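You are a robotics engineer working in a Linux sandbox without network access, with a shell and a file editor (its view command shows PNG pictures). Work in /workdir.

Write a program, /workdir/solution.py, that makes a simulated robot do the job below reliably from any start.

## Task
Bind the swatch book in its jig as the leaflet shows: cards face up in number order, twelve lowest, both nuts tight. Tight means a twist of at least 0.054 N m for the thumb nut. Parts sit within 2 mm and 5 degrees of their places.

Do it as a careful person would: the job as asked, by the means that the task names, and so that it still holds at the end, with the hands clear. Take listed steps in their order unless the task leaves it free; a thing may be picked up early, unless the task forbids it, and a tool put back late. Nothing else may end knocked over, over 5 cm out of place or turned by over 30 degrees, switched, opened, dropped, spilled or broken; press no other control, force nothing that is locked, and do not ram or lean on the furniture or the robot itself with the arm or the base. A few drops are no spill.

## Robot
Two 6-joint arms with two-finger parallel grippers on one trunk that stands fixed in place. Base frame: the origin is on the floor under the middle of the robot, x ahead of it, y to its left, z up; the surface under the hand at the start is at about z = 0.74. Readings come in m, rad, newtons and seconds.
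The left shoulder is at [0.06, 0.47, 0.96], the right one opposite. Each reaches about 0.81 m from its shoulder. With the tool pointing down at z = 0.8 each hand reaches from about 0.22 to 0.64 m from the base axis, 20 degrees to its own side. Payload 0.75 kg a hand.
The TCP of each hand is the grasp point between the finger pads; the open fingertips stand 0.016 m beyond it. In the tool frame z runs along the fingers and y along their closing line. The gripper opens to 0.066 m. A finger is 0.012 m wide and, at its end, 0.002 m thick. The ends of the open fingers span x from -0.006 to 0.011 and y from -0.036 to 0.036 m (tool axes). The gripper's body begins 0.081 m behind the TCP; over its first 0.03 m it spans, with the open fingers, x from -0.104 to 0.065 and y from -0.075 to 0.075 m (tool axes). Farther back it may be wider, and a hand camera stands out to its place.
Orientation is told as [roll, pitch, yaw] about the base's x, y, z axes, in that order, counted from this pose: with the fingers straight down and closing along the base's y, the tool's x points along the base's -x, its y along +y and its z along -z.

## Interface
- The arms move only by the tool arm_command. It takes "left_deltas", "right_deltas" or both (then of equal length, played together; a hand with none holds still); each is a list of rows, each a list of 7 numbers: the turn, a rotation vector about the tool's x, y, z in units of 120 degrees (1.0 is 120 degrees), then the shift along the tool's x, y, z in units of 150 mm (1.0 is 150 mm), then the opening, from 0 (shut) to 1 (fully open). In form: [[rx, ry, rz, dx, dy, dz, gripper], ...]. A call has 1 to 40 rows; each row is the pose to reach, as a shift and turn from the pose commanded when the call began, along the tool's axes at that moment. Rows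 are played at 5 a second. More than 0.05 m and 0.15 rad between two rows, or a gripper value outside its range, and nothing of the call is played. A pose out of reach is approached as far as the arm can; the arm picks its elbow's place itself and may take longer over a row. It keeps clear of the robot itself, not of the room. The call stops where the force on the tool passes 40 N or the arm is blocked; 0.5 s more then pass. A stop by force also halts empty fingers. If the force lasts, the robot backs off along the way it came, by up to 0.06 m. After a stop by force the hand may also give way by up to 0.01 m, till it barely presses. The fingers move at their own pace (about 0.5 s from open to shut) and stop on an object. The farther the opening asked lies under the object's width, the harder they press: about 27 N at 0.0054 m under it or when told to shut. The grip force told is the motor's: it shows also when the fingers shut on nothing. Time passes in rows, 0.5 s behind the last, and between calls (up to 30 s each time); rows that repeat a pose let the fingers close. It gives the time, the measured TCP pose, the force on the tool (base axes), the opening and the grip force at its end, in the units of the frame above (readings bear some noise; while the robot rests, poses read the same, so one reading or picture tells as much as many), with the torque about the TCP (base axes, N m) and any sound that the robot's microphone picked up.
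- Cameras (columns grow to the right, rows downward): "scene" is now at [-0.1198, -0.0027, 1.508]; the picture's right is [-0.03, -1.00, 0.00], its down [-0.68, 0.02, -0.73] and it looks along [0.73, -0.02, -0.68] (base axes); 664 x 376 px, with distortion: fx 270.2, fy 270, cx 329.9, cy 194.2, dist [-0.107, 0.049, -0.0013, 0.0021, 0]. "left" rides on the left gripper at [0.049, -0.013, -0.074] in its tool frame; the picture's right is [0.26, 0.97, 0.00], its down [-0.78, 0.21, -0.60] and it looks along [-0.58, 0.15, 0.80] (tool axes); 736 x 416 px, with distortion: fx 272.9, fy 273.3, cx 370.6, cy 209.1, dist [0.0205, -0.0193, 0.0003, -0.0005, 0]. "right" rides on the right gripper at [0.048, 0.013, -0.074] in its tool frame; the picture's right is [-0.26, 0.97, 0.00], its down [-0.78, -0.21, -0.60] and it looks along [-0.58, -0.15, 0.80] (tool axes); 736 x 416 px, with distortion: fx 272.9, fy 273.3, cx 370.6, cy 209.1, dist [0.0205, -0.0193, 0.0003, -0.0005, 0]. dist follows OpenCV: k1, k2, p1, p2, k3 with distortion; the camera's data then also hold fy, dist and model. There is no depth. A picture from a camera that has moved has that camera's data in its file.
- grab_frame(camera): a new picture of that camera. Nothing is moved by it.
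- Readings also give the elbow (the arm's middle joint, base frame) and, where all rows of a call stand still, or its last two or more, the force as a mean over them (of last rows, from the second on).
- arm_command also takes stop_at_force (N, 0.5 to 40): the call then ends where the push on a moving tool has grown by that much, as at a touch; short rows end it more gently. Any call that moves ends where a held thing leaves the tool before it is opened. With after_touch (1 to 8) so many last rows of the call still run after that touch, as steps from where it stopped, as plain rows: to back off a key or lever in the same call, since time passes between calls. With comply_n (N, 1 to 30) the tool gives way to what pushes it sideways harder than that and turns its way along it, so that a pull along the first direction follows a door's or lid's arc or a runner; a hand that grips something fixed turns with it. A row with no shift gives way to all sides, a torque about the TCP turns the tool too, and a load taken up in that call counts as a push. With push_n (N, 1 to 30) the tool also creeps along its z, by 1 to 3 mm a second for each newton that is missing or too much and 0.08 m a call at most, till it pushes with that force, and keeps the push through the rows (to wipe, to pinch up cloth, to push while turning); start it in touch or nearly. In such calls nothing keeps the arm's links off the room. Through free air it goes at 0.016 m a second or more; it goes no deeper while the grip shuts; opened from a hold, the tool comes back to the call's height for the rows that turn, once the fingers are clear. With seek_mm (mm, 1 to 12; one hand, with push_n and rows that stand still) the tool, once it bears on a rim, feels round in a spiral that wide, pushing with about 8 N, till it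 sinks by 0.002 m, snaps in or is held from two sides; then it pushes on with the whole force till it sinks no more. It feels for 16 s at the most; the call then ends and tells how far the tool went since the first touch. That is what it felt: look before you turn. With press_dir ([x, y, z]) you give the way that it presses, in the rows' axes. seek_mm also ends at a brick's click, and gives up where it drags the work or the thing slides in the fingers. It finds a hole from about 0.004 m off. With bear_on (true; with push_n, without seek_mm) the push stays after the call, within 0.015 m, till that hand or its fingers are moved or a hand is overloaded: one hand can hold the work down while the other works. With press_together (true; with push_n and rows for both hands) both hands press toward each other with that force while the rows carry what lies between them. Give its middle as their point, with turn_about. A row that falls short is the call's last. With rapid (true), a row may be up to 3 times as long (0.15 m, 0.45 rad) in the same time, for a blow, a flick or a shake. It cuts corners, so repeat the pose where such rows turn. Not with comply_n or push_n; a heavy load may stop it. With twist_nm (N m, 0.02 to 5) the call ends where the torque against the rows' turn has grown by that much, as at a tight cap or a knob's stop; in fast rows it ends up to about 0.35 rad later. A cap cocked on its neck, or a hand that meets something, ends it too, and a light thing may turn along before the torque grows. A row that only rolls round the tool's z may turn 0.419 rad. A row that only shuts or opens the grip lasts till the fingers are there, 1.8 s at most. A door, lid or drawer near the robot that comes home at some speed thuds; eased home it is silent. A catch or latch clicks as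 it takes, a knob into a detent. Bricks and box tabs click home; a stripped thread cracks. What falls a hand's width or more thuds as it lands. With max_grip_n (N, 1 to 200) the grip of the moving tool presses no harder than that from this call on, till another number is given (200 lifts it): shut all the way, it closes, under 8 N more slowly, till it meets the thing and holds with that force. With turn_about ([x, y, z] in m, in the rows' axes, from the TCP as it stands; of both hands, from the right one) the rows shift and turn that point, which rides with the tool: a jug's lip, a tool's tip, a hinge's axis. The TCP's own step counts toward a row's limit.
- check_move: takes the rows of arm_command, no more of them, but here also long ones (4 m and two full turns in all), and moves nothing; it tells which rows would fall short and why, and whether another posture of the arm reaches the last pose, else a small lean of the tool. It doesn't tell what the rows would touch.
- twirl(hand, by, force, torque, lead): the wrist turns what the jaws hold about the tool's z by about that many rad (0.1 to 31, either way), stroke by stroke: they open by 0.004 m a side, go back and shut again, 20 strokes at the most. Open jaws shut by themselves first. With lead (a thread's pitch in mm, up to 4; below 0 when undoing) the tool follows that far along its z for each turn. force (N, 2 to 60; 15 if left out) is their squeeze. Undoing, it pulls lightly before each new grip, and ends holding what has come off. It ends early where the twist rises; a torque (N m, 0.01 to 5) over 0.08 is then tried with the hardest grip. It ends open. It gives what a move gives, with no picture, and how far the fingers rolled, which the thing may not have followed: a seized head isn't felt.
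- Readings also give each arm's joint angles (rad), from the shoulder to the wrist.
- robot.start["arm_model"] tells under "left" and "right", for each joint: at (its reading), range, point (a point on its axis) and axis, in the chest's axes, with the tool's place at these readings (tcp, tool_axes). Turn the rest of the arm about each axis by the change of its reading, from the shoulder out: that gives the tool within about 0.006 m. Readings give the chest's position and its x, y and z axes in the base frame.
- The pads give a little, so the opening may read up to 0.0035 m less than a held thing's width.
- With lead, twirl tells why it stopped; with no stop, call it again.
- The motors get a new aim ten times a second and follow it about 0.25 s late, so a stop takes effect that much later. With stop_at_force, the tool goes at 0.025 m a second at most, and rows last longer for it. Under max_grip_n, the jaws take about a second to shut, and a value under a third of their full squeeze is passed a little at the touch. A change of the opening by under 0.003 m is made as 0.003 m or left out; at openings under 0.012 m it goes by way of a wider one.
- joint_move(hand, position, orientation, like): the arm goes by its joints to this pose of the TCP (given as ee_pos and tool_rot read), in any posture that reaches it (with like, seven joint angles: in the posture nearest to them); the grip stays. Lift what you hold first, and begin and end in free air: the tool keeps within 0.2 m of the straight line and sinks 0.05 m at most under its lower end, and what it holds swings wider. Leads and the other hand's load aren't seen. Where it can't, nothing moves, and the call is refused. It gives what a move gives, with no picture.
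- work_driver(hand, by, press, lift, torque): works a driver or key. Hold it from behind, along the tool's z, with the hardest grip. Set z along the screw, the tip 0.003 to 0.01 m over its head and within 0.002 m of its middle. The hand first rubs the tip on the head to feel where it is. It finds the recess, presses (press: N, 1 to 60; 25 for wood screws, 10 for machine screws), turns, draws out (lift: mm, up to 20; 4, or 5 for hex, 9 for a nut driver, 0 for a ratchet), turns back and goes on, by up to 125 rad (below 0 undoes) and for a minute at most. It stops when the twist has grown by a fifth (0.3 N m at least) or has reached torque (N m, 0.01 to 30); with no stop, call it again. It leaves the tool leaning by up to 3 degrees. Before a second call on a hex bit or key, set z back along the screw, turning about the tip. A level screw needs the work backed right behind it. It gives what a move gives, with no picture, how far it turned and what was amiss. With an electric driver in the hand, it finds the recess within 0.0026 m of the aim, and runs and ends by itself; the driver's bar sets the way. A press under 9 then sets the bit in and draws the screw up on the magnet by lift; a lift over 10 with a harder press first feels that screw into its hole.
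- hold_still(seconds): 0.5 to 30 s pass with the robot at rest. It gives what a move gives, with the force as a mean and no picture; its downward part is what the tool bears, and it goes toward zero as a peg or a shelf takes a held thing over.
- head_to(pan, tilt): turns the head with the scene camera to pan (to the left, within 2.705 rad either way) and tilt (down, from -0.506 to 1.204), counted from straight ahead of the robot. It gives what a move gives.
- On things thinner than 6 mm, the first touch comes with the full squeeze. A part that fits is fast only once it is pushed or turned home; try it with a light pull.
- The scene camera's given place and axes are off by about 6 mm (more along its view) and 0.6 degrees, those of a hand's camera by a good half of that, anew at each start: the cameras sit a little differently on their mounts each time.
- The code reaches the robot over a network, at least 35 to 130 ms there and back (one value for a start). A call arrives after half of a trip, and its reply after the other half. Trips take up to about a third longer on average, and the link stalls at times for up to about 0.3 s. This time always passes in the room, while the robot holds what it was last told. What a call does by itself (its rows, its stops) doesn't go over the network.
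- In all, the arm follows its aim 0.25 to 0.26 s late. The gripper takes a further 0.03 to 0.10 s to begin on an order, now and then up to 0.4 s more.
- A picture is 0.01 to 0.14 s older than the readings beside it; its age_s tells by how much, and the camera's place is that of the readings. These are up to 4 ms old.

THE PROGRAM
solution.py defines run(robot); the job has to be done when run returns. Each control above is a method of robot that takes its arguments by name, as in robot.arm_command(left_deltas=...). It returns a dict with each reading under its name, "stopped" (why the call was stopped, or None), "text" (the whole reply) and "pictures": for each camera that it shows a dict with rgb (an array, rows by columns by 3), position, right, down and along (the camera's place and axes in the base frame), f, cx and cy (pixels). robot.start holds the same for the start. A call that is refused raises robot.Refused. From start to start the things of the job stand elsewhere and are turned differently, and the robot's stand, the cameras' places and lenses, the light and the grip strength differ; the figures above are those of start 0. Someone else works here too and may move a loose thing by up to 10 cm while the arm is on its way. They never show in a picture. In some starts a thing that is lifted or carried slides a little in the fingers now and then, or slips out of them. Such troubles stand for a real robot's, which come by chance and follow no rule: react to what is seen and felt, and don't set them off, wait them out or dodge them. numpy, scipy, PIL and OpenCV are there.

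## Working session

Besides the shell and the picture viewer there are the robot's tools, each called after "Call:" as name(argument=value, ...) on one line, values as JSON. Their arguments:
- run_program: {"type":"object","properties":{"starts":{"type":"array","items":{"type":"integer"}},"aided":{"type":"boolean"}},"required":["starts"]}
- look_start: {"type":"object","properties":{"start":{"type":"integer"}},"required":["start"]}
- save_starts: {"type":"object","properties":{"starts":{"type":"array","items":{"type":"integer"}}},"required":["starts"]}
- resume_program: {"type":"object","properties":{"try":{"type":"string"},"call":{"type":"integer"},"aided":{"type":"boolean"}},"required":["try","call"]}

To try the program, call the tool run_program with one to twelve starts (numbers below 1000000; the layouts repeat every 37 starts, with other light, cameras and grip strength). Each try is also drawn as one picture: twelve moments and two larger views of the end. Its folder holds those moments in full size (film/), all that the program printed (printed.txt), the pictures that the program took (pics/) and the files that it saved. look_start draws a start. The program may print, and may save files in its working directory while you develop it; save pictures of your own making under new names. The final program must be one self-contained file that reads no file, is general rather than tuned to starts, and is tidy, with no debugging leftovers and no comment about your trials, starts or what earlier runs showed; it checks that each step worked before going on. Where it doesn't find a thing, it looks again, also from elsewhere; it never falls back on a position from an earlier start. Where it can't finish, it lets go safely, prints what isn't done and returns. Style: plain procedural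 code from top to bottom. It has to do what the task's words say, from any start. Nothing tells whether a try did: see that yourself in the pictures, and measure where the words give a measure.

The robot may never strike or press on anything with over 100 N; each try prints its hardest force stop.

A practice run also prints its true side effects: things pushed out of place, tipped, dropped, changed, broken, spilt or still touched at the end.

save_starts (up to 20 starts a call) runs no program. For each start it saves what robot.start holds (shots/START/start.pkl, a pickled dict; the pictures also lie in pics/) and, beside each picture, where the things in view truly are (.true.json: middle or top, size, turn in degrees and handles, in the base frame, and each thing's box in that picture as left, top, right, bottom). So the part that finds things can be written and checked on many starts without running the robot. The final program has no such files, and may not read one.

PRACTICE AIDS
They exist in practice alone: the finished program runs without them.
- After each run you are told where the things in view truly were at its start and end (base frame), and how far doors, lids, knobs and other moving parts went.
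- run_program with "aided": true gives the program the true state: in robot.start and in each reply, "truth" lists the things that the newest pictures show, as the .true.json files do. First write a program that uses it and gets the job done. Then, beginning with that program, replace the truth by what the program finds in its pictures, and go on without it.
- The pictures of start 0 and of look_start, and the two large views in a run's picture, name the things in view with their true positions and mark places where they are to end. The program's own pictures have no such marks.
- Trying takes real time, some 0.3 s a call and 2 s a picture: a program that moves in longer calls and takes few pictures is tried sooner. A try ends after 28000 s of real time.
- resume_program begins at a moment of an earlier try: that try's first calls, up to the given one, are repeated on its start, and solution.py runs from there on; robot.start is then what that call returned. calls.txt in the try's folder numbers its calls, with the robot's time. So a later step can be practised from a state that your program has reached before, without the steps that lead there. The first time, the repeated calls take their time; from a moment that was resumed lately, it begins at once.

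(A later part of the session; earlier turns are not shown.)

```bash
cd /workdir; cat src/a_head.py src/d_shapes.py
```

```text
"""Bind the swatch book in its jig: back cover, cards 12 to 1, front cover, spine bar, two thumb nuts.

Lengths are in metres and poses are 4 x 4 matrices in the base frame.  A flat part's frame lies in the
middle of its upper face, with x toward the spine and z up.
"""
import contextlib
import itertools
from types import SimpleNamespace

import cv2
import numpy as np
from scipy.linalg import block_diag
from scipy.optimize import least_squares, linear_sum_assignment
from scipy.spatial.transform import Rotation

MM = 0.001
DEG = np.pi / 180
UP = np.array([0.0, 0.0, 1.0])
TABLE = 0.74


class Record(SimpleNamespace):
    """Named values; two records are equal only if they are the same."""
    __eq__, __ne__, __hash__ = object.__eq__, object.__ne__, object.__hash__


class Trouble(Exception):
    """A step cannot be finished."""


class Lost(Trouble):
    """A thing is nowhere on the table."""


class Moved(Trouble):
    """A thing was found, but not quite where the plan has it."""


# ---------------------------------------------------------------- geometry

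inv = np.linalg.inv
norm = np.linalg.norm


def turn(vector):
    return cv2.Rodrigues(np.asarray(vector, float))[0]


def turn_vector(R):
    return Rotation.from_matrix(R).as_rotvec()


def pose(place=(0, 0, 0), R=np.eye(3)):
    T = np.eye(4)
    T[:3, :3], T[:3, 3] = R, place
    return T


def level_pose(x, y, z, yaw):
    return pose((x, y, z), turn(UP * yaw))


def shifted(T, x=0.0, y=0.0, z=0.0):
    """T moved along the base's axes."""
    return pose(T[:3, 3] + (x, y, z), T[:3, :3])


def nudged(T, step):
    """T moved by step[:3] and turned about its own origin by step[3:], both in the base's axes."""
    return pose(T[:3, 3] + step[:3], turn(step[3:6]) @ T[:3, :3])


def difference(A, B):
    """The step that nudges B into A."""
    return np.r_[A[:3, 3] - B[:3, 3], turn_vector(A[:3, :3] @ B[:3, :3].T)]


def apply(T, points):
    return np.asarray(points, float) @ T[:3, :3].T + T[:3, 3]


def unit(v):
    return v / np.maximum(norm(v, axis=-1, keepdims=True), 1e-12)


def wrap(angle):
    return (angle + np.pi) % (2 * np.pi) - np.pi


def yaw_of(T):
    return np.arctan2(T[1, 0], T[0, 0])


def tilt_of(T):
    return np.arccos(np.clip(abs(T[2, 2]), 0, 1))


def turn_onto(a, b):
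    """The shortest turn that takes direction a to direction b, as a vector."""
    axis = np.cross(a, b)
    return unit(axis) * np.arctan2(norm(axis), a @ b)


# ---------------------------------------------------------------- the things of the job

LENGTH, WIDTH, THICK = 130 * MM, 56 * MM, 3 * MM                # of cards and covers
HOLES = np.array([[54, 18, 0], [54, -18, 0]]) * MM
HOLE_RADIUS = 3.25 * MM
POST_HEIGHT, POST_RADIUS = 50 * MM, 2.5 * MM
BAR_THICK, NUT_HEIGHT, NUT_RADIUS = 4 * MM, 10 * MM, 7.5 * MM
JIG_BASE, JIG_BED, JIG_WALLS = 18 * MM, 10 * MM, 16 * MM        # the base's height, and heights over the base
BOARD_TOP, RAIL_TOP = TABLE + 6 * MM, TABLE + 14 * MM
ON_RAILS = RAIL_TOP + THICK

# Rectangles in a part's frame: x from, x to, y from, y to.
PLATE = np.array([-LENGTH, LENGTH, -WIDTH, WIDTH]) / 2
SWATCH = np.array([-37, 39, -23.2, 12.8]) * MM
COVER_PICTURE = np.array([-56.5, 0, -20.4, 20.4]) * MM
BAR_PLATE = np.array([-9, 9, -28, 28]) * MM
BAR_EDGE = np.array([-2, 2, -28, 28]) * MM
JIG_PLATE = np.array([-85, 85, -60, 60]) * MM
JIG_STRIPE = np.array([76, 81, -34, 34]) * MM


def inside(x, y, box, margin=0.0):
    return (x > box[0] - margin) & (x < box[1] + margin) & (y > box[2] - margin) & (y < box[3] + margin)


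def hole_edges(holes):
    return np.vstack([ring_edge(hole, HOLE_RADIUS, 16) for hole in holes])


def nut_edges(eye):
    return [cylinder_edges(-UP * 0.3 * MM, NUT_RADIUS, NUT_HEIGHT - 0.6 * MM, eye, 32),
            ring_edge(np.zeros(3), NUT_RADIUS - 0.5 * MM, 32), ring_edge(np.zeros(3), POST_RADIUS + 0.2 * MM, 16)]


def lying_nut_edges(eye):
    """The outline of a lying nut's round side; its faces mirror the room and hardly show."""
    angles = np.arctan2(eye[2] + NUT_RADIUS, eye[1]) + np.linspace(-80, 80, 9) * DEG
    arc = (NUT_RADIUS - 0.3 * MM) * np.stack([0 * angles, np.cos(angles), np.sin(angles)], 1) - UP * NUT_RADIUS
    corners = np.vstack([arc + (4.5 * MM, 0, 0), arc[::-1] - (4.5 * MM, 0, 0)])
    return [np.vstack([line_edge(a, b, 1 * MM) for a, b in zip(corners, np.roll(corners, -1, 0))])]


def post_edges(eye, posts=HOLES, stack=0.0):
    """The outline of the back cover's posts above a stack of that height."""
    height = POST_HEIGHT - 0.5 * MM
    return np.vstack([cylinder_edges(post + UP * height, POST_RADIUS, height - stack, eye, 12) for post in posts])


def stripe_edges(eye):
    """The outline of the jig's red stripe, as far as the wall beside it leaves it in sight."""
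    edges, share = box_edges(*JIG_STRIPE, spacing=2 * MM), JIG_WALLS / max(eye[2], 2 * JIG_WALLS)
    shown_from = (73 * MM - eye[0] * share) / (1 - share)
    return edges[(edges[:, 0] > shown_from) & (shown_from < JIG_STRIPE[1] - 1.5 * MM)]


def card_pattern(x, y):
    ink = inside(x, y, SWATCH) * np.interp(x, SWATCH[:2] * (1, -0.4), (0.3, 0.7))
    ink += 0.25 * inside(x, y, np.array([-61, -44, -14, 9]) * MM)
    return 0.4 + 0.6 * inside(x, y, PLATE) - ink, inside(x, y, PLATE, 7 * MM)


def jig_pattern(x, y):
    return 0.4 * inside(x, y, JIG_PLATE) + inside(x, y, JIG_STRIPE), inside(x, y, JIG_PLATE, 12 * MM) & ~inside(x, y, PLATE, 4 * MM)


def bar_pattern(x, y):
    return inside(x, y, BAR_PLATE) * 1.0, inside(x, y, BAR_PLATE, 4 * MM) & (np.hypot(x, abs(y) - 18 * MM) > 4 * MM)


def nut_pattern(x, y):
    r = np.hypot(x, y)
    return (r < NUT_RADIUS) * np.where(r < 3 * MM, 0.6, 1.0), r < NUT_RADIUS + 6 * MM


def finger_shape(opening):
    edges = np.vstack([line_edge(b, a, 2 * MM) for a, b in FINGER_EDGES + (0, opening / 2, 0)])
    return Record(channels=["dark"], edges=lambda eye: [np.vstack([edges, flipped(edges) * (1, -1, 1, 1, -1, 1)])])


def posts_shape(posts, stack):
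    return Record(channels=["colour"], edges=lambda eye: [post_edges(eye, posts, stack)])


def barred_posts_shape(posts, stack):
    """The bar on the posts, in the back cover's frame.  Brass hardly shows on brass, so its holes stand for them."""
    def rims(eye):
        rings = [(post, ring_edge(post + UP * stack, HOLE_RADIUS, 40)) for post in posts]
        return np.vstack([ring[unit(ring[:, :2] - post[:2]) @ unit((eye - post)[:2]) > -0.35] for post, ring in rings])

    outline = box_edges(*BAR_PLATE + HOLES[0, 0] * np.array([1, 1, 0, 0]), z=stack)
    return Record(channels=["colour", "dark"], edges=lambda eye: [outline, rims(eye)])


def brass_share(view, T, box, least_white=0.0):
    """How much of a rectangle looks like brass, be it yellow or agleam."""
    brass, dark, white = (patch(view, name, T, box) for name in ("brass", "dark", "white"))
    agleam = (dark < 0.2) & (brass > np.where(white > least_white, -0.02, 0.1))
    return ((brass > 0.25) | agleam).sum() / max(len(brass), 1)


def nut_brass(view, T):
    """How much a nut's face looks like brass; a white gleam must outshine what is around it."""
    around = patch(view, "white", T, rectangle(0, 0, 44, 44))
    return brass_share(view, T, rectangle(0, 0, 10, 10), np.percentile(np.r_[around, 0], 75) + 0.18)


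def lone_brass(view, T):
    """How much a lying nut's place looks like brass with none beside it."""
    middle = T @ pose(-UP * NUT_RADIUS)
    beside = [brass_share(view, middle, rectangle(14 * np.cos(yaw), 14 * np.sin(yaw), 5, 5)) for yaw in ALL_ROUND[::3]]
    return brass_share(view, middle, rectangle(0, 0, 7, 9), 1.0) * min(1.0, 1.15 - 1.5 * np.mean(beside))


def navy_share(view, T, box):
    navy = patch(view, "navy", T, box)
    return (navy > 0.15).sum() / max(len(navy), 1)


def corners_of(shape):
    return np.array([(x, y, z) for x in shape.box[:2] for y in shape.box[2:] for z in (0, -shape.thick)])


def rectangle(x, y, length, width):
    return np.array([x - length / 2, x + length / 2, y - width / 2, y + width / 2]) * MM


def grip(x, y, yaw, width, depths, cost=0.0, firm=True, inset=0, room=10):
    """Where the fingers go on a part, the camera's side, and how deep under its face they may go, the best first.

    Only a firm grip serves to put the part into the book.  The tips go on by the inset; room is how much wider they open.
    """
    return Record(at=np.array([x, y, 0.0]) * MM, yaw=yaw * DEG, width=width * MM, depths=np.array(depths) * MM, cost=cost,
                  firm=firm, inset=inset * MM, opening=min((width + room) * MM, FULL_OPENING))


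def turns(*yaws, pitches=(0,), depth=0.0):
    """Turns by some yaws and pitches about a point at a depth under a part's face."""
    return [level_pose(0, 0, -depth, yaw * DEG) @ pose(R=turn((0, pitch * DEG, 0))) @ pose(UP * depth)
            for yaw in yaws for pitch in pitches]


# A shape is found by its pattern (values, and where they count) in some channels, on a grid and at some yaws.  It is
# fitted by one set of edges for each of its channels, and known by its stuff.  Its tops are rectangles at some heights.
# A part is lined up by its marks, and may be put down after any of its turns.
ALL_ROUND = np.arange(0, 360, 15) * DEG
PLATE_GRIPS = [grip(x, 0, 0, 56, (6, 4.5, 3), abs(x - 25) / 40) for x in (25, 10, -5, -25)]
CARD = Record(
    pattern=card_pattern, found_in=["white"], radius=80 * MM, grid=4 * MM, yaws=ALL_ROUND, channels=["white"],
    edges=lambda eye: [np.vstack([box_edges(*PLATE), flipped(hole_edges(HOLES)),
                                  flipped(box_edges(*SWATCH, spacing=5 * MM))])],
    stuff=lambda view, T: 1.0, tops=[(0, PLATE)], box=PLATE, thick=THICK, marks=HOLES, turns=turns(0),
    grips=PLATE_GRIPS, force=10)
FRONT = Record(
    pattern=lambda x, y: (1.0 * inside(x, y, PLATE) - inside(x, y, COVER_PICTURE), inside(x, y, PLATE, 7 * MM)),
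    found_in=["only navy", "navy"], radius=80 * MM, grid=4 * MM, yaws=ALL_ROUND, channels=["navy", "white"],
    edges=lambda eye: [box_edges(*PLATE, eye=eye, depth=THICK), box_edges(*COVER_PICTURE)],
    stuff=lambda view, T: navy_share(view, T, rectangle(32, 0, 56, 50)), tops=[(0, PLATE)], box=PLATE,
    thick=THICK, marks=HOLES, turns=turns(0), grips=PLATE_GRIPS, force=10)
BACK = Record(
    pattern=lambda x, y: (1.0 * inside(x, y, PLATE), inside(x, y, PLATE, 10 * MM)),
    found_in=["only navy", "navy"], radius=84 * MM, grid=4 * MM, yaws=ALL_ROUND[:12], channels=["navy", "colour"],
    edges=lambda eye: [box_edges(*PLATE, eye=eye, depth=THICK), post_edges(eye)],
    stuff=lambda view, T: navy_share(view, T, 0.9 * PLATE) ** 2,
    tops=[(0, PLATE)] + [(z * MM, rectangle(54, y, 5, 5)) for y in (18, -18) for z in (20, 35, 50)],
    box=PLATE, thick=THICK, marks=np.array([(x, y, 0) for x in PLATE[:2] for y in PLATE[2:]]), turns=turns(0),
    grips=[grip(54, 0, yaw, 41, (-28, -36), 0, yaw == 0, 12, 22) for yaw in (0, 180)]
    + [grip(54, y, yaw, 5, (-30, -38), 1.5, False, 12, 18) for y in (18, -18) for yaw in range(0, 360, 30)]
    + [grip(x, 0, yaw, 56, (6, 4.5, 3), 5 - x / 20, False) for x in (20, 5, -10, -25) for yaw in (0, 180)], force=20)
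BAR = Record(
    pattern=bar_pattern, found_in=["brass", "dark"], radius=35 * MM, grid=2 * MM, yaws=ALL_ROUND[:12],
    channels=["colour", "colour"],
    edges=lambda eye: [box_edges(*BAR_PLATE, eye=eye, depth=BAR_THICK, spacing=2 * MM), hole_edges(HOLES * (0, 1, 0))],
    stuff=lambda view, T: brass_share(view, T, 0.85 * BAR_PLATE), tops=[(0, BAR_PLATE)], box=BAR_PLATE, thick=BAR_THICK,
    marks=HOLES * (0, 1, 0), turns=turns(0, 180),
    grips=[grip(0, y, yaw, 18, (5, 4, 2.5), abs(y) / 8, room=14) for y in (0, 10, -10, 20, -20) for yaw in (90, 270)]
    + [grip(0, 0, yaw, 56, (5, 4, 2.5), 1.5, False) for yaw in (0, 180)], force=20)
STANDING_BAR = Record(                          # the shut fingers go down beside it to push it over
    radius=35 * MM, channels=["colour"], edges=lambda eye: [box_edges(*BAR_EDGE, eye=eye, depth=18 * MM, spacing=2 * MM)],
    stuff=lambda view, T: brass_share(view, T, 0.85 * BAR_EDGE, 1.0), tops=[(0, BAR_EDGE)], box=BAR_EDGE, thick=18 * MM,
    grips=[grip(x, 0, yaw, 0, (6,), room=0) for x in (13, -13) for yaw in (0, 90, 180, 270)])
NUT = Record(
    pattern=nut_pattern, found_in=["brass", "dark", "white"], radius=14 * MM, grid=1 * MM, yaws=[0.0],
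    channels=["colour"] * 3, edges=nut_edges, stuff=nut_brass,
    tops=[(0, rectangle(0, 0, a, b)) for a, b in ((14, 6), (11, 11), (6, 14))], box=rectangle(0, 0, 14, 14),
    thick=NUT_HEIGHT, marks=np.zeros((1, 3)), turns=turns(*range(0, 360, 45)),
    grips=[grip(0, 0, yaw, 14, (7.5, 6, 4.5), room=14) for yaw in range(0, 360, 20)], force=15)
LYING_NUT = Record(                             # it is put down so steeply that it tips onto its face
    radius=14 * MM, channels=["colour"], edges=lying_nut_edges, tops=[(0, rectangle(0, 0, 10, 12))],
    stuff=lone_brass, box=rectangle(0, 0, 10, 14), thick=2 * NUT_RADIUS,
    turns=turns(*range(0, 360, 45), pitches=(65, -65), depth=NUT_RADIUS),
    grips=[grip(0, 0, yaw, 14, (12.5,), room=14) for yaw in (0, 180)] + [grip(0, 0, yaw, 10, (10,), 3) for yaw in (90, 270)],
    force=15)
JIG = Record(
    pattern=jig_pattern, found_in=["red"], radius=120 * MM, grid=4 * MM, yaws=np.arange(0, 360, 10) * DEG, channels=["red", "red"],
    edges=lambda eye: [box_edges(*JIG_PLATE, eye=eye, depth=JIG_BASE), stripe_edges(eye)],
    stuff=lambda view, T: 1.0, box=JIG_PLATE, thick=JIG_BASE,
    tops=[(0, JIG_PLATE), (JIG_BED, rectangle(0, 0, 130, 48))] + [(JIG_WALLS, rectangle(x, 0, 5, 68)) for x in (69.5, -69.5)]
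    + [(JIG_WALLS, rectangle(x, y, 14, 4)) for x in (60, -60) for y in (32, -32)],
    grips=[grip(x, 0, yaw, 48, (-1.5,), abs(x) / 30, room=18) for x in (0, 20, -20, 35, -35) for yaw in (0, 180)], force=200)
BOOK_GRIPS = [grip(25, 0, yaw, 56, (42,)) for yaw in (0, 180)]      # on the front cover, down to the back cover
JIG_PUSHES = [grip(0, 72, 90, 60, (10,), room=0)]   # both fingers in front of the jig
SLOTS = np.array([150, 82]) * MM                # from card to card on a board
RAILS = [(x + side * 45, y) for x in (75, -75) for y in (123, 41, -41, -123) for side in (1, -1)]
SHORT_RAILS = [(x, y) for x, y in RAILS if y < 100] + [(53, 123), (97, 123)]     # of the board with the covers
LEAFLET = Record(tops=[(z * MM, rectangle(0, -z / 4 - 50, 340, 100)) for z in (40, 80, 120, 160, 240)], radius=0.25)


def board_shape(rails):
    box = rectangle(0, 0, 300, 322)
    return Record(tops=[(0, box)] + [(RAIL_TOP - BOARD_TOP, rectangle(x, y, 8, 44)) for x, y in rails], box=box, radius=0.23,
                  channels=["red"], edges=lambda eye: [box_edges(*box, eye=eye, depth=BOARD_TOP - TABLE, spacing=6 * MM)],
                  grips=[grip(x, y, yaw, 8, (-2,), abs(x) / 30, room=18) for x, y in rails for yaw in (90, 270)], force=200)
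```

```bash
cd /workdir; cat src/g_plan.py src/h_hand.py
```

```text
# ---------------------------------------------------------------- planning grasps

# Points on one finger (y from its inner face) and on the gripper's body, in the tool frame.
FINGER_POINTS = np.array([(x, y, z) for z, xs, out in ((15.5, (-1, 3.5, 8.3), 2.3), (10, (-3, 3.5, 9.5), 4.8),
                                                       (2, (-6, 2, 11), 8), (-8, (-9.5, 2, 13), 12), (-20, (-14, -4, 6, 16), 17),
                                                       (-35, (-19, -7, 6, 19), 24), (-50, (-24, -8, 10, 30), 30))
                          for x in xs for y in (0, out / 2, out)]) * MM
BODY_POINTS = np.array([(x, y, z) for x in (-104, -70, -35, 0, 35, 65) for y in range(-75, 76, 25) for z in (-81, -111)]
                       + [(x, y, -68) for x in (35, 50, 65) for y in (-30, 0, 30)]) * MM
HOVER = 30 * MM                                 # of the fingertips over a thing, for a last look
LEANS = np.arange(-50, 51, 5) * DEG


def ground(job, points, margin=0.0, without=()):
    """The height of whatever stands on the table at or within a margin of the points."""
    heights, flat = np.full(points.shape[:-1], TABLE), points[..., :2].reshape(-1, 2)
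    for thing in job.things:
        if thing.T is None or thing in without \
                or norm(np.clip(thing.T[:2, 3], flat.min(0), flat.max(0)) - thing.T[:2, 3]) > thing.shape.radius + margin:
            continue
        into = inv(thing.T[:2, :2]).T
        for z, box in thing.shape.tops:
            origin = apply(thing.T, UP * z)
            local = (points[..., :2] - origin[:2]) @ into
            top = origin[2] + local @ thing.T[2, :2]
            heights = np.where(inside(local[..., 0], local[..., 1], box, margin), np.maximum(heights, top), heights)
    return heights


def footprint(shape, spacing=4 * MM):
    """Points all over a part's face."""
    xs, ys = (np.linspace(*ends, int(np.ptp(ends) / spacing) + 1) for ends in shape.box.reshape(2, 2))
    return np.array([(x, y, 0.0) for x in xs for y in ys])


def finger_points(opening):
    return np.vstack([(FINGER_POINTS + (0, opening / 2, 0)) * (1, side, 1) for side in (1, -1)])


def finger_tips(hand, opening):
    return apply(hand, TIP + np.outer((0.5, -0.5), (0, opening, 0)))


def is_clear(job, points, margin, without=()):
    return np.all(points[:, 2] > ground(job, points, margin, without) - 0.6 * MM)


def headroom(job, arm, T, margin):
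    """How far a hand at T would have to rise for itself and its load to clear what stands within a margin."""
    load = apply(arm.in_hand, footprint(arm.held.shape, 10 * MM) - UP * arm.held.shape.thick)
    points = apply(T, np.vstack([load, finger_points(arm.opening), BODY_POINTS]))
    return (ground(job, points, margin, [job.leaflet]) - points[:, 2]).max()


def crowding(job, thing, hand, width, opening):
    """A cost that grows as the fingers come closer to other things or to where they missed; endless if the hand would hit one."""
    stack, tips = book_of(job)[1:] * thing.placed, finger_tips(hand, opening)
    spread, shut = (apply(hand, finger_points(gap)) for gap in (opening, width))
    if is_clear(job, apply(hand, BODY_POINTS) - UP * 8 * MM, 12 * MM):
        for cost, margin in ((0.0, 5 * MM), (1.0, 3.2 * MM), (2.5, 1.9 * MM), (4.0, 0.9 * MM)):
            if is_clear(job, np.vstack([spread, shut]), margin, stack + [thing]) \
                    and is_clear(job, spread, min(margin, 2.9 * MM), stack):
                return cost + 2.0 * sum(norm(tips[:, None] - missed, axis=2).min() < 7 * MM for missed in job.misses)
    return np.inf


def strain(arm, hand, rise):
    """A cost that grows as the arm nears its limits at a pose and up to a rise above it; endless beyond them."""
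    farthest = max(stretch(arm, hand), stretch(arm, shifted(hand, z=rise)))
    failures = sum(norm(wrist_centre(hand) - place) < 0.025 for place in arm.shortfalls)
    if farthest > REACH or too_near(hand) or failures > 1 or abs(rolled := roll_and_lean(arm, hand)[0]) > 165 * DEG:
        return np.inf
    away, sense = wrist_centre(hand) - arm.shoulder, np.sign(arm.axes[0, 2])
    q = joints_for(arm, hand, np.r_[sense * np.arctan2(away[1], away[0]), arm.home[1:3], 0, arm.home[4], -sense * rolled])
    if off_by(hand, true_pose(arm, q)) > 0.5 * MM or q[1] > arm.limits[1, 1] - 1.5 * DEG or q[4] < 12 * DEG \
            or abs(q[5]) > 168 * DEG:
        return np.inf
    return max(0.0, farthest - REACH + 0.025) / 0.012 + max(0.0, 30 * DEG - q[4]) / (10 * DEG) + (rolled / np.pi) ** 2 \
        + 5.0 * failures


def within_reach(arm, hand, pivot):
    """A hand pose, pitched a little about its closing line through a pivot if the arm is too short for it."""
    for angle in np.array([0, 3, -3, 6, -6, 9, -9]) * DEG:
        pitched = pose(pivot, turn(hand[:3, 1] * angle)) @ pose(-pivot) @ hand
        if strain(arm, pitched, 15 * MM) < np.inf:
            return pitched
    raise Trouble(f"the {arm.held.name} has shifted too far in the fingers")


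def grasps(job, thing, leans=LEANS, grips=None):
    """All ways to take a thing that the arms are long enough for, in its own frame, the best first."""
    options = []
    for hold, lean in itertools.product(grips or thing.shape.grips, leans):
        across = turn(UP * hold.yaw)[:, 1]
        for rank, depth in enumerate(hold.depths):
            hand = hand_pose(hold.at + UP * (4.7 * MM * abs(np.sin(lean)) - depth), hold.yaw, across * lean)
            hand = hand @ pose(UP * hold.inset)
            if thing.shape is NUT:
                hand = hand @ pose(TIP - NUT_AXIS)
            options += [Record(arm=arm, hand=hand, width=hold.width, opening=hold.opening, depth=depth, firm=hold.firm,
                               rise=max(depth, 6 * MM),
                               cost=hold.cost + 0.7 * rank + (lean / (22 * DEG)) ** 2, effort=None)
                        for arm in job.arms if stretch(arm, thing.T @ hand) < REACH]
    return sorted(options, key=lambda option: option.cost)


def weigh_pickup(job, thing, option):
    """Work out, once, what it costs to get the fingers to a grasp and how far they open for it."""
    if option.effort is None:
        hand, option.effort = thing.T @ option.hand, np.inf
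        start = strain(option.arm, hand, option.rise + HOVER)
        for extra, opening in ((0.0, option.opening), (1.3, option.width + 6 * MM)):
            if start + extra < option.effort:
                effort = start + extra + crowding(job, thing, hand, option.width, opening)
                if effort < option.effort:
                    option.effort, option.opening = effort, opening
    return option.effort


def plan_grasp(job, thing, options, goals, landing=False):
    """The best of the grasps with which the hand also gets to one of the goals; or None.

    With landing, the thing is only set down at the goal, where the fingers need room too.
    """
    best, least, patience = None, np.inf, 40
    for option in options:
        if option.cost >= least or not patience:
            break
        arm = option.arm
        ends = [k for k, goal in enumerate(goals) if stretch(arm, goal @ option.hand) < REACH and (landing or option.firm)]
        if not ends or option.cost + weigh_pickup(job, thing, option) >= least:
            continue
        patience -= landing
        for k in ends:
            hand = goals[k] @ option.hand
            cost = option.cost + option.effort + strain(arm, hand, 0.06)
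            if cost < least and not (landing and crowding(job, thing, hand, option.width, option.opening) > 1):
                best, least = Record(**vars(option), goal=k, total=cost), cost
    return best


def free_spots(job, thing, yaw):
    """Poses at which a part would lie flat and free on the boards, on the cards or on the book's front cover."""
    shape, spots = thing.shape, []
    loose = [other for other in job.parts if not other.placed and other is not thing]
    sheets, small = ([other for other in loose if (other.shape in (CARD, FRONT)) == flat] for flat in (True, False))
    areas = [(board.T, board.shape.box - np.sign(board.shape.box) * 19 * MM) for board in job.boards]
    areas += [(job.front.T, rectangle(22, 0, 15, 0))] * job.front.placed
    centres = np.vstack([apply(T, footprint(Record(box=box), 14 * MM)) for T, box in areas])
    face = footprint(shape, 5 * MM if shape.box is PLATE else 3 * MM)
    points = centres[:, None] + apply(level_pose(0, 0, 0, yaw), face)
    levels = ground(job, points, 7 * MM, [thing]).max(1)
    borne = ground(job, points, -1.5 * MM, [thing]) > levels[:, None] - 1 * MM
    on_cards, crowded = ((ground(job, points, margin, [other for other in job.things if other not in others]) > TABLE).any(1)
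                         for margin, others in ((12 * MM, sheets), (16 * MM, small)))
    spread = 0.4 * shape.box[1::2] + (8 * MM * (shape is BACK), 0)
    quarters = [np.all(face[:, :2] * signs > spread, axis=1) for signs in itertools.product((1, -1), repeat=2)]
    free = (levels > TABLE + 3 * MM) & ~crowded & (~on_cards | (shape is BACK))
    for centre, level, touching, covering in zip(centres[free], levels[free], borne[free], on_cards[free]):
        if all(touching[quarter].any() for quarter in quarters):
            spots.append((0.2 * covering - 0.1 * touching.mean(), level_pose(*centre[:2], level + shape.thick, yaw)))
    return spots


# ---------------------------------------------------------------- handling

def nut_in_hand(arm, seen):
    """One picture hardly tells how far off a nut is: it has kept its height in the fingers or has slid straight down."""
    ray = seen[:3, 3] - arm.mount[:3, 3]
    level = shifted(seen, *ray * (arm.in_hand[2, 3] - seen[2, 3]) / ray[2])
    across = level[0, 3] - arm.in_hand[0, 3]
    return shifted(level, *-ray * across / ray[0]) if across > 1.3 * MM else level


def fit_in_hand(job, arm):
    """Measure how the hand holds its thing.  Gives the view, with the thing masked out."""
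    view, thing = hand_view(arm), arm.held
    doubt = np.r_[3 * MM, 0.4 * MM + 0.02 * abs(arm.in_hand[0, 3]), 1.5 * MM, 1.5 * DEG, 3 * DEG, 1.5 * DEG]
    fits = [fit_thing(job, [view], thing, arm.T @ arm.in_hand, doubt, True)]
    if fits[0].score < SURE:
        slips = [pose(np.array(shift) * MM) for shift in ((5, 0, 0), (-5, 0, 0), (0, 0, 5), (0, 0, -5))]
        slips += [pose(TIP, turn((0, angle * DEG, 0))) @ pose(-TIP) for angle in (-24, -12, 12, 24) if thing.shape is not NUT]
        fits[0].score += 0.06
        fits = ranked(fits + [fit_thing(job, [view], thing, arm.T @ slip @ arm.in_hand, doubt, True) for slip in slips])
    if fits[0].score < 0.62:
        raise Trouble(f"the hand does not show the {thing.name} as it should")
    seen = inv(arm.T) @ fits[0].T
    arm.in_hand = nut_in_hand(arm, seen) if thing.shape is NUT else seen
    mask_out(view, apply(fits[0].T, corners_of(thing.shape)), 3)
    return view


def way_out(job, arm, thing):
    """The shortest slide within the arm's reach that brings a gripped thing out from under others."""
    face = apply(thing.T, footprint(thing.shape))
    below = [other for other in job.things if other.shape not in (CARD, FRONT) or other.placed or other is thing]
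    for length, angle in itertools.product(np.arange(0, 60, 5) * MM, ALL_ROUND):
        slide = length * np.array([np.cos(angle), np.sin(angle), 0])
        if np.all(ground(job, face + slide, 1 * MM + 2 * MM * (length > 0), below) < face[:, 2] + 3 * MM) \
                and strain(arm, shifted(arm.T, *slide), 0.0) < np.inf:
            return slide
    return np.zeros(3)


def reach_for(job, thing, grasp):
    """Look at a thing from above its grasp, and bring the fingers down to that."""
    arm, planned, shape = grasp.arm, thing.T, thing.shape
    choose_opening(arm, grasp.opening)
    travel(job, arm, shifted(planned @ grasp.hand, z=grasp.rise + HOVER))
    if thing in job.parts:
        if not sight(job, view_of(job, arm, thing), thing):
            raise Trouble(f"the {thing.name} is not where it was")
        if thing.shape is not shape or off_by(planned @ grasp.hand, thing.T @ grasp.hand, finger_points(grasp.opening)[:9]) > 6 * MM:
            raise Moved(f"the {thing.name} lies a little differently")
    hand = thing.T @ grasp.hand
    creep(arm, shifted(hand, z=grasp.rise + 17 * MM), 5 * MM)
    settle(arm, shifted(hand, z=grasp.rise + 5 * MM), (1.0 if thing in job.nuts or thing.placed else 1.5) * MM)
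    lower(arm, hand)


def is_gripping(arm, width):
    return -4.5 * MM < arm.opening - width < 2.5 * MM


def take_hold(job, thing, grasp):
    reach_for(job, thing, grasp)
    set_grip(grasp.arm, 0, thing.shape.force)
    if not is_gripping(grasp.arm, grasp.width):
        job.misses.append(finger_tips(thing.T @ grasp.hand, grasp.opening))
        raise Trouble(f"the fingers have missed the {thing.name}")


def lift(job, arm):
    """Raise the held thing straight up until it is clear of what is beside it."""
    creep(arm, shifted(arm.T, z=max(15 * MM, headroom(job, arm, arm.T, 3 * MM) + 6 * MM)), 5 * MM, free=False)


def pick(job, thing, grasp):
    arm = grasp.arm
    take_hold(job, thing, grasp)
    slide = way_out(job, arm, thing)
    arm.held, arm.in_hand, arm.grasp = thing, inv(grasp.hand), grasp
    arm.in_hand[[0, 2], 3] = (inv(arm.T) @ thing.T)[[0, 2], 3]
    arm.origin, thing.T = shifted(thing.T, *slide), None
    if slide.any():
        creep(arm, shifted(arm.T, *slide[:2], 1 * MM), free=False)
    lift(job, arm)
    fit_in_hand(job, arm)


def let_go(arm, rise=35 * MM):
    """Open the fingers and draw them straight up."""
    if arm.held:
        arm.held.T, arm.held = arm.T @ arm.in_hand, None
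    set_grip(arm, max(arm.grip, arm.opening + 10 * MM))
    move(arm, shifted(arm.T, z=rise), step=8 * MM)


def set_down(job, arm, spot):
    thing = arm.held
    travel(job, arm, shifted(spot @ inv(arm.in_hand), z=25 * MM))
    fit_in_hand(job, arm)
    hand = within_reach(arm, spot @ inv(arm.in_hand), spot[:3, 3])
    creep(arm, shifted(hand, z=16 * MM), 5 * MM)
    settle(arm, shifted(hand, z=8 * MM), 2 * MM)
    lower(arm, hand)
    let_go(arm)
    thing.T = level_pose(*thing.T[:2, 3], spot[2, 3], yaw_of(thing.T))
    if not sight(job, view_of(job, arm, thing), thing):
        raise Trouble(f"the {thing.name} does not lie where it was put")


def rake(job, thing):
    """Press the shut fingertips on a small part that lies too far off to be gripped, and draw it toward the robot."""
    point, face = thing.T[:3, 3], apply(thing.T, footprint(thing.shape))
    arm = nearer_arm(job, point)
    hand = leant_into_reach(arm, hand_pose(point + UP * 2 * MM, facing_yaw(arm, point)), point)
    reach_for(job, thing, Record(arm=arm, hand=inv(thing.T) @ hand, opening=0.0, rise=6 * MM))
    way = min(([-0.08, y, 0] for y in (0, 0.035, -0.035)), key=lambda way: ground(job, face + way, 5 * MM, [thing]).max())
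    pressing = shifted(arm.T, z=-9 * MM)
    move(arm, pressing, shifted(pressing, *way), step=4 * MM)
    let_go(arm)
    thing.T = shifted(thing.T, *0.8 * np.array(way))
    locate(job, thing)


def topple(job, bar):
    """Push the bar over, where it has come to stand on its edge."""
    push = plan_grasp(job, bar, grasps(job, bar), [bar.T])
    if not push:
        raise Trouble("there is no way to push the spine bar over")
    reach_for(job, bar, push)
    move(push.arm, shifted(push.arm.T, *1.8 * (bar.T[:3, 3] - apply(push.arm.T, TIP))[:2]), step=4 * MM)
    let_go(push.arm)
    locate(job, bar)


def put_aside(job, thing, goals=None, leans=LEANS):
    """Move a part to a free spot; with goals, to one from which a new grasp takes it there."""
    if thing.shape is STANDING_BAR:
        topple(job, thing)
        raise Moved(f"the {thing.name} has been pushed over")
    yaws = [yaw_of(thing.T)] if thing in job.nuts else [yaw_of(job.jig.T), yaw_of(thing.T)]
    handy = job.jig.T[:3, 3] if job.front.placed else nearer_arm(job, thing.T[:3, 3]).shoulder * (1, 0.6, 1) + (0.28, 0, 0)
    spots = [(cost + norm(spot[:2, 3] - handy[:2]) + 0.2 * k, spot) for k, yaw in enumerate(yaws)
             for cost, spot in free_spots(job, thing, yaw)]
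    tried, choice, here, options = [], None, thing.T, grasps(job, thing)
    for _, spot in sorted(spots, key=lambda spot: spot[0]):
        if any(off_by(spot, other, HOLES) < 0.035 for other in tried + [here]) or len(tried) > 15:
            continue
        tried.append(spot)
        ends = [spot @ turned for turned in thing.shape.turns]
        grasp = plan_grasp(job, thing, options, ends, landing=True)
        if not grasp and not choice and thing.shape is LYING_NUT and (shift := plan_grasp(job, thing, options, [spot], True)):
            choice = shift, spot
        if grasp:
            thing.T = spot
            onward = goals is None or plan_grasp(job, thing, grasps(job, thing, leans), goals)
            thing.T = here
            if onward or not choice:
                choice = grasp, ends[grasp.goal]
            if onward:
                break
    if not choice and thing.shape in (BAR, NUT) and here[0, 3] > 0.5:
        rake(job, thing)
        raise Moved(f"the {thing.name} has been drawn nearer")
    if not choice:
        raise Trouble(f"there is no way to take the {thing.name}")
    pick(job, thing, choice[0])
    set_down(job, choice[0].arm, choice[1])


def put_back(job, arm):
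    """Lay the held thing where it came from or, if it lay badly there, on a free spot near by."""
    spot, grasp = arm.origin, arm.grasp
    if tilt_of(spot) > 4 * DEG or spot[2, 3] > ON_RAILS + 15 * MM or arm.held.shape is NUT:
        spots = sorted((free for _, free in free_spots(job, arm.held, yaw_of(spot))), key=lambda free: off_by(free, spot))
        spot = next((free for free in spots if strain(arm, free @ grasp.hand, HOVER) < np.inf), spot)
    lift(job, arm)
    travel(job, arm, shifted(spot @ grasp.hand, z=25 * MM))
    lower(arm, shifted(spot @ grasp.hand, z=1 * MM))


def free_hands(job):
    """Put back what a hand still holds, and draw the open hands up."""
    for arm in job.arms:
        if arm.held:
            set_grip(arm, 0, arm.held.shape.force)
            if is_gripping(arm, arm.grasp.width):
                put_back(job, arm)
        if arm.grip == 0 or apply(arm.T, TIP)[2] < FREE_AIR - 10 * MM:
            let_go(arm)


def persist(job, thing, step, *arguments, attempts=10):
    """Try a step with a thing until it works.  After a mishap the hands are freed and the thing is looked for."""
    upset, losses = False, 0
    for attempts_left in reversed(range(attempts)):
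        try:
            if upset:
                recover(job, thing)
            return step(job, *arguments)
        except Trouble as trouble:
            losses += isinstance(trouble, Lost)
            if not attempts_left or losses == 2:
                raise
            upset = not isinstance(trouble, Moved)
            if upset:
                print(f"{trouble}; trying again")


def recover(job, thing):
    free_hands(job)
    if thing is job.jig or thing in job.parts:
        locate_book(job)
    if thing in job.parts and not thing.placed:
        locate_board(job, min(job.boards, key=lambda board: off_by(board.T, thing.T)))
        locate(job, thing)
```

```bash
cd /workdir; cat src/i_book.py
```

```text
# ---------------------------------------------------------------- stacking the book

def stack_height(job):
    return sum(thing.shape.thick for thing in job.things if thing.placed and thing.shape in (CARD, FRONT, BAR))


def free_posts(job):
    return HOLES[sum(nut.placed for nut in job.nuts):]


def seats(job, part):
    """The poses in which a part has its place in the book; for a nut, on the tip of a free post."""
    if part is job.back:
        return [job.jig.T @ pose(UP * (JIG_BED + THICK))]
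    if part in job.nuts:
        place = free_posts(job)[0] + UP * (POST_HEIGHT + NUT_HEIGHT)
    else:
        place = HOLES.mean(0) - part.shape.marks.mean(0) + UP * (stack_height(job) + part.shape.thick)
    return [job.back.T @ pose(place) @ turned for turned in part.shape.turns]


def is_seated(job, part, tolerance=2 * MM):
    corners = corners_of(part.shape)
    misses = [apply(part.T, corners) - apply(seat, corners) for seat in seats(job, part)]
    return any(np.abs(miss[:, 2]).max() < tolerance and np.abs(miss).max() < 9 * MM for miss in misses)


def is_entered(job, part):
    """Has the part gone into the jig's pocket, or onto the posts?"""
    if part is job.back:
        return is_seated(job, part, 2.5 * MM) and tilt_of(part.T) < 1.2 * DEG
    if part.shape in (LYING_NUT, STANDING_BAR):
        return False
    holes = apply(inv(job.back.T) @ part.T, part.shape.marks - UP * part.shape.thick)
    return norm(holes[:, None, :2] - free_posts(job)[:, :2], axis=2).min(1).max() < 3.5 * MM \
        and holes[:, 2].max() < POST_HEIGHT + (3 if part.shape is NUT else -1.2) * MM


def play_in_hole(view, hole):
    """How far a post stands from the middle of its hole in the bar, going by the dark gap at its foot."""
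    out = ring_edge(np.zeros(3), 1.0, 32)[:, :3]
    out = out[out @ unit((view.T[:3, 3] - hole) * (1, 1, 0)) > -0.2]
    offsets = footprint(Record(box=rectangle(0, 0, 1.6, 1.6)), 0.2 * MM)
    offsets = offsets[norm(offsets, axis=1) < 0.85 * MM]
    post, gap = (sample(channel(view, "dark"), project(view, hole + offsets[:, None] + out * (POST_RADIUS + step)))
                 for step in (-0.3 * MM, 0.3 * MM))
    return offsets[(gap - post).mean(1).argmax()]


def sight_posts(job, view):
    """Measure where the free posts stand, and tell if they are there."""
    for nut in job.nuts:
        if nut.placed:
            mask_out(view, apply(nut.T, corners_of(NUT)), 3)
    posts, before = free_posts(job), job.back.T
    shape = (barred_posts_shape if job.bar.placed else posts_shape)(posts, stack_height(job))
    doubt = np.r_[[4 * MM] * 2, (0.1 if job.bar.placed else 1) * MM, [0.2 * DEG] * 2, 1.5 * DEG]
    fits = [fit_edges([view], shape, shifted(before, x * MM, y * MM), doubt, True)
            for x, y in ((0, 0), (4, 0), (-4, 0), (0, 4), (0, -4))]
    fit = max(fits, key=lambda fit: fit.support * min(1.0, fit.seen / 0.6) - off_by(fit.T, before, posts) / 0.1)
    if fit.support < 0.65 or fit.seen < 0.55:
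        return False
    move_along(book_of(job), before, fit.T)
    job.back.T = level_pose(*fit.T[:3, 3], yaw_of(fit.T))
    if job.bar.placed:
        job.back.T[:3, 3] += play_in_hole(view, apply(fit.T, posts[0] + UP * stack_height(job)))
    return True


def take_aim(job, arm, hand):
    """Look at the held part and at what it goes into, from beside and above the hand's pose at the entry."""
    part, hand = arm.held, shifted(hand, z=22 * MM)
    target = apply(job.jig.T, (JIG_STRIPE[0], 0, 0)) if part is job.back else \
        apply(job.back.T, free_posts(job).mean(0) + UP * POST_HEIGHT)
    local = apply(inv(hand), target)
    aside = np.sign((arm.shoulder - target) @ hand[:3, 1]) * (arm.grasp.width / 2 + 30 * MM + 8 * MM * (part is job.back))
    for side in (1, 1.3, -1):
        step = hand[:3, :2] @ (local[0] - 30 * MM, local[1] + side * aside)
        travel(job, arm, shifted(hand, *step - hand[:3, 2] * step[2] / hand[2, 2]))
        view = fit_in_hand(job, arm)
        if sight(job, view, job.jig) if part is job.back else sight_posts(job, view):
            return
    raise Trouble("the jig is not where it was")


def line_up(arm, hand, points, tolerance):
    """Come down to just over a pose, with some points of the held part exactly over their places."""
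    move(arm, shifted(hand, z=22 * MM), step=0.015)
    creep(arm, shifted(hand, z=13 * MM))
    creep(arm, shifted(hand, z=7 * MM))
    settle(arm, shifted(hand, z=3 * MM), tolerance, points, 10)


def insert(job, arm, which):
    """Lower the held part into the jig's pocket or onto the posts."""
    part = arm.held
    marks, entry = part.shape.marks, JIG_WALLS - JIG_BED if part is job.back else POST_HEIGHT - stack_height(job)
    for _ in range(4):
        take_aim(job, arm, shifted(seats(job, part)[which], z=entry) @ inv(arm.in_hand))
        seat = seats(job, part)[which]
        mouth = shifted(seat, z=entry)
        hand = within_reach(arm, mouth @ inv(arm.in_hand), apply(mouth, marks.mean(0) - UP * part.shape.thick))
        line_up(arm, hand, apply(arm.in_hand, marks), 1.2 * MM if part is job.back else 0.7 * MM)
        lower(arm, shifted(hand, z=-4.5 * MM), 1.2 * MM)
        fit_in_hand(job, arm)
        if apply(arm.T @ arm.in_hand, marks)[:, 2].max() < mouth[2, 3] - 2 * MM:
            break
        creep(arm, shifted(hand, z=15 * MM), 5 * MM, free=False)
    else:
        raise Trouble(f"the {part.name} does not go into its place")
    room = apply(hand, finger_points(arm.opening))[:, 2].min() - (seat[2, 3] - part.shape.thick + 1 * MM)
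    lower(arm, shifted(hand, z=-min(entry, room)), 4 * MM)
    let_go(arm, max(35 * MM, 10 * MM - arm.grasp.depth))
    part.T = seat
    if not sight(job, view_of(job, arm, part), part) or not is_entered(job, part):
        raise Trouble(f"the {part.name} does not lie in its place")


def press_home(job, part):
    """Press a part down with the shut fingers if it has stuck on the posts."""
    touches = [grip(0 if part is job.bar else 30, 0, yaw, 0, (-1,), room=0) for yaw in (0, 180, 90, 270)]
    for _ in range(2):
        touch = None if is_seated(job, part) else plan_grasp(job, part, grasps(job, part, grips=touches), [part.T])
        if touch:
            reach_for(job, part, touch)
            arm, seat = touch.arm, min(seats(job, part), key=lambda seat: off_by(seat, part.T, HOLES))
            lower(arm, shifted(arm.T, z=(seat @ touch.hand)[2, 3] - 2.5 * MM - arm.T[2, 3]))
            let_go(arm)
            part.T = seat
            if not sight(job, view_of(job, arm, part), part):
                raise Trouble(f"the {part.name} does not lie in its place")
    if not is_seated(job, part, 4 * MM):
        raise Trouble(f"the {part.name} does not go down the posts")


# ---------------------------------------------------------------- the nuts

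PITCH = 0.8 * MM
THREAD_RUN = 5 * MM                             # from where a nut takes on its post down to the bar
STROKE = 160 * DEG                              # of the wrist, to either side
NUT_OPENING = 2 * NUT_RADIUS + 12 * MM
TIGHT = 0.065                                   # N m beyond the wrist's own friction


def seated_height(job):
    return job.back.T[2, 3] + stack_height(job) + NUT_HEIGHT


def upright_hand(arm, point, rolled):
    """The hand pointing straight down and rolled so far, with its fingertips about a point of a nut's axis."""
    return hand_pose(point, facing_yaw(arm, point) - rolled) @ pose(TIP - NUT_AXIS)


def comes_along(job, arm):
    """Pull lightly on the held nut, and tell by two pictures if the book follows it."""
    before, start, in_hand = fit_in_hand(job, arm), arm.T, arm.in_hand
    for _ in range(3):
        if arm.T[2, 3] < start[2, 3] + 2.5 * MM:
            creep(arm, shifted(start, z=3.5 * MM), 1.2 * MM, free=False)
    after = fit_in_hand(job, arm)
    face = footprint(Record(box=rectangle(40, 0, 56, 60)), 1 * MM) + UP * (stack_height(job) - BAR_THICK / 2)
    was, now = (project(view, apply(job.back.T, face[None])) for view in (before, after))
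    seen = unhidden(before, was) & unhidden(after, was) & unhidden(after, now)
    followed, stayed = (norm(sample(channel(after, "colour"), pixels) - sample(channel(before, "colour"), was), axis=2)[seen].sum()
                        for pixels in (was, now))
    return followed < stayed or arm.in_hand[2, 3] > in_hand[2, 3] + 2 * MM


def start_nut(job, arm):
    """Press the held nut onto its post with a short turn.  Until it holds there, try again a little to the sides."""
    nut = arm.held

    def on_tip(offset):
        middle = apply(seats(job, nut)[0], offset - UP * NUT_HEIGHT / 2)
        over_book = wrap(facing_yaw(arm, middle) - yaw_of(job.back.T) - np.pi)
        hand = upright_hand(arm, middle, np.clip(over_book - 0.4, -STROKE, STROKE - 0.8))
        held = apply(arm.in_hand, -UP * NUT_HEIGHT / 2)
        return shifted(hand, *middle - apply(hand, held)), held

    for offset in [np.zeros(3), *ring_edge(np.zeros(3), 1.2 * MM, 5)[::-1, :3], *ring_edge(np.zeros(3), 2.2 * MM, 6)[:, :3]]:
        take_aim(job, arm, on_tip(offset)[0])
        hand, held = on_tip(offset)
        if norm((held - NUT_AXIS)[:2]) > 4 * MM or tilt_of(arm.in_hand) > 6 * DEG:
            raise Trouble(f"the {nut.name} sits askew in the fingers")
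        line_up(arm, hand, held, 0.5 * MM)
        creep(arm, shifted(hand, z=-4 * MM), 1.2 * MM, free=False)
        move(arm, shifted(arm.T, z=-1.5 * MM))
        roll(arm, 0.8, held)
        pressed = arm.T
        if comes_along(job, arm):
            creep(arm, shifted(pressed, z=-1 * MM), 1.2 * MM, free=False)
            let_go(arm, 22 * MM)
            nut.T[2, 3] = seated_height(job) + THREAD_RUN
            return
        creep(arm, shifted(arm.T, z=10 * MM), 5 * MM, free=False)
    raise Trouble(f"the {nut.name} does not take on its post")


def sight_nut(job, arm, nut):
    """Measure a nut on its post from close above, starting from several guesses, as it hardly shows against the bar."""
    view, guesses = hand_view(arm), ring_edge(np.zeros(3), 4 * MM, 6)[:, :3]
    fits = [fit_thing(job, [view], nut, nut.T, LEVEL, True)]
    if fits[0].score < FOUND:
        fits = ranked(fits + [fit_thing(job, [view], nut, shifted(nut.T, *guess), LEVEL, True) for guess in guesses])
    if fits[0].score < 0.6 or norm(fits[0].T[:2, 3] - nut.T[:2, 3]) > 8 * MM:
        nut.placed = False
        raise Trouble(f"the {nut.name} is not on its post")
    accept(nut, fits[0])


def grip_nut(job, arm, nut, level):
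    """Roll the open hand back about a nut on its post, and grip that with the fingertips at a level."""
    roll_back(arm, -STROKE)
    sight_nut(job, arm, nut)
    hand = upright_hand(arm, np.r_[nut.T[:2, 3], level], -STROKE)
    if off_by(hand, arm.T, NUT_AXIS, (1, 1, 0.5)) > 0.8 * MM:
        settle(arm, hand, 0.7 * MM, NUT_AXIS, 8)
        move(arm, arm.T)
    set_grip(arm, 0)
    if not is_gripping(arm, 2 * NUT_RADIUS):
        raise Trouble(f"the fingers have missed the {nut.name}")


def turn_nut(arm, nut, seated, twists):
    """Turn a gripped nut by one stroke, in shorter steps as it nears its seat, and add the twists felt to the list.

    Tells if it has become tight.
    """
    first, to_go = len(twists), (nut.T[2, 3] - seated) / PITCH * 2 * np.pi
    angle = np.clip(to_go + 6, 2.5, 2 * STROKE)
    while angle > 0.05:
        idle = np.median(twists[:max(first, len(twists) - 4)])
        step = min(angle, 0.2 if max(twists[-2:]) > idle + 0.05 and to_go < 15 else max(0.8, to_go - 12))
        twists.append(roll(arm, step))
        angle, to_go, nut.T = angle - step, to_go - step, shifted(nut.T, z=-PITCH * step / (2 * np.pi))
        if len(twists) >= first + 4 and np.mean(twists[-4:]) > idle + TIGHT:
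            return True
    return False


def tighten(job, nut):
    """Run a nut down its post, stroke by stroke, until two grips in a row have felt it tight."""
    place, seated = nut.T[:3, 3].copy(), seated_height(job)
    arm = min(job.arms, key=lambda arm: stretch(arm, upright_hand(arm, place, 0)))
    nut.T, nut.placed = level_pose(*place, 0), True
    if norm(apply(arm.T, NUT_AXIS) - place) > 0.03:
        choose_opening(arm, NUT_OPENING)
    arm.grip = NUT_OPENING
    travel(job, arm, upright_hand(arm, place + UP * 15 * MM, -STROKE))
    twists, tight = [roll(arm, 0.4) for _ in range(6)], 0
    for _ in range(20):
        grip_nut(job, arm, nut, max(nut.T[2, 3] - 7.5 * MM, seated - 6 * MM))
        tight = (tight + 1) * turn_nut(arm, nut, seated, twists)
        nut.T[:2, 3] = apply(arm.T, NUT_AXIS)[:2]
        set_grip(arm, NUT_OPENING)
        if tight == 2:
            break
    else:
        raise Trouble(f"the {nut.name} does not become tight")
    move_along([thing for thing in book_of(job) if thing is not nut], pose(place), pose(nut.T[:3, 3]))
    nut.T[2, 3] = seated
    let_go(arm)


# ---------------------------------------------------------------- squaring the book

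def pocket_offset(job):
    """The step from the front cover to the middle of the jig's pocket, in its own frame, as seen from two sides."""
    point, steps = job.front.T[:3, 3], []
    arm = nearer_arm(job, point)
    for swing in (-80 * DEG, 80 * DEG):
        travel(job, arm, view_pose(arm, point - UP * 0.03, facing_yaw(arm, point) + swing, 0.22))
        view = view_of(job, arm, job.front)
        if sight(job, view, job.front) and sight(job, view, job.jig):
            step = inv(job.front.T) @ job.jig.T
            steps.append((*(job.jig.T - job.front.T)[:2, 3] @ job.front.T[:2, :2], 0, yaw_of(step)))
    if not steps:
        raise Trouble("the book is not where it was")
    return level_pose(*np.mean(steps, 0))


def square_book(job, squeezes):
    """Squeeze the sheets flush at least so many times, and slide the book to the middle of the jig's pocket."""
    for count in range(3):
        offset = pocket_offset(job)
        if count >= squeezes and off_by(offset, np.eye(4), [np.zeros(3), HOLES.mean(0)]) < 1.25 * MM:
            return
        grasp = plan_grasp(job, job.front, grasps(job, job.front, grips=BOOK_GRIPS), [job.front.T])
        if not grasp:
            raise Trouble("there is no way to take the book")
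        take_hold(job, job.front, grasp)
        settle(grasp.arm, job.front.T @ offset @ grasp.hand, 0.5 * MM, tries=5)
        move_along(book_of(job)[1:], job.front.T, job.front.T @ offset)
        let_go(grasp.arm, grasp.rise + 10 * MM)
```

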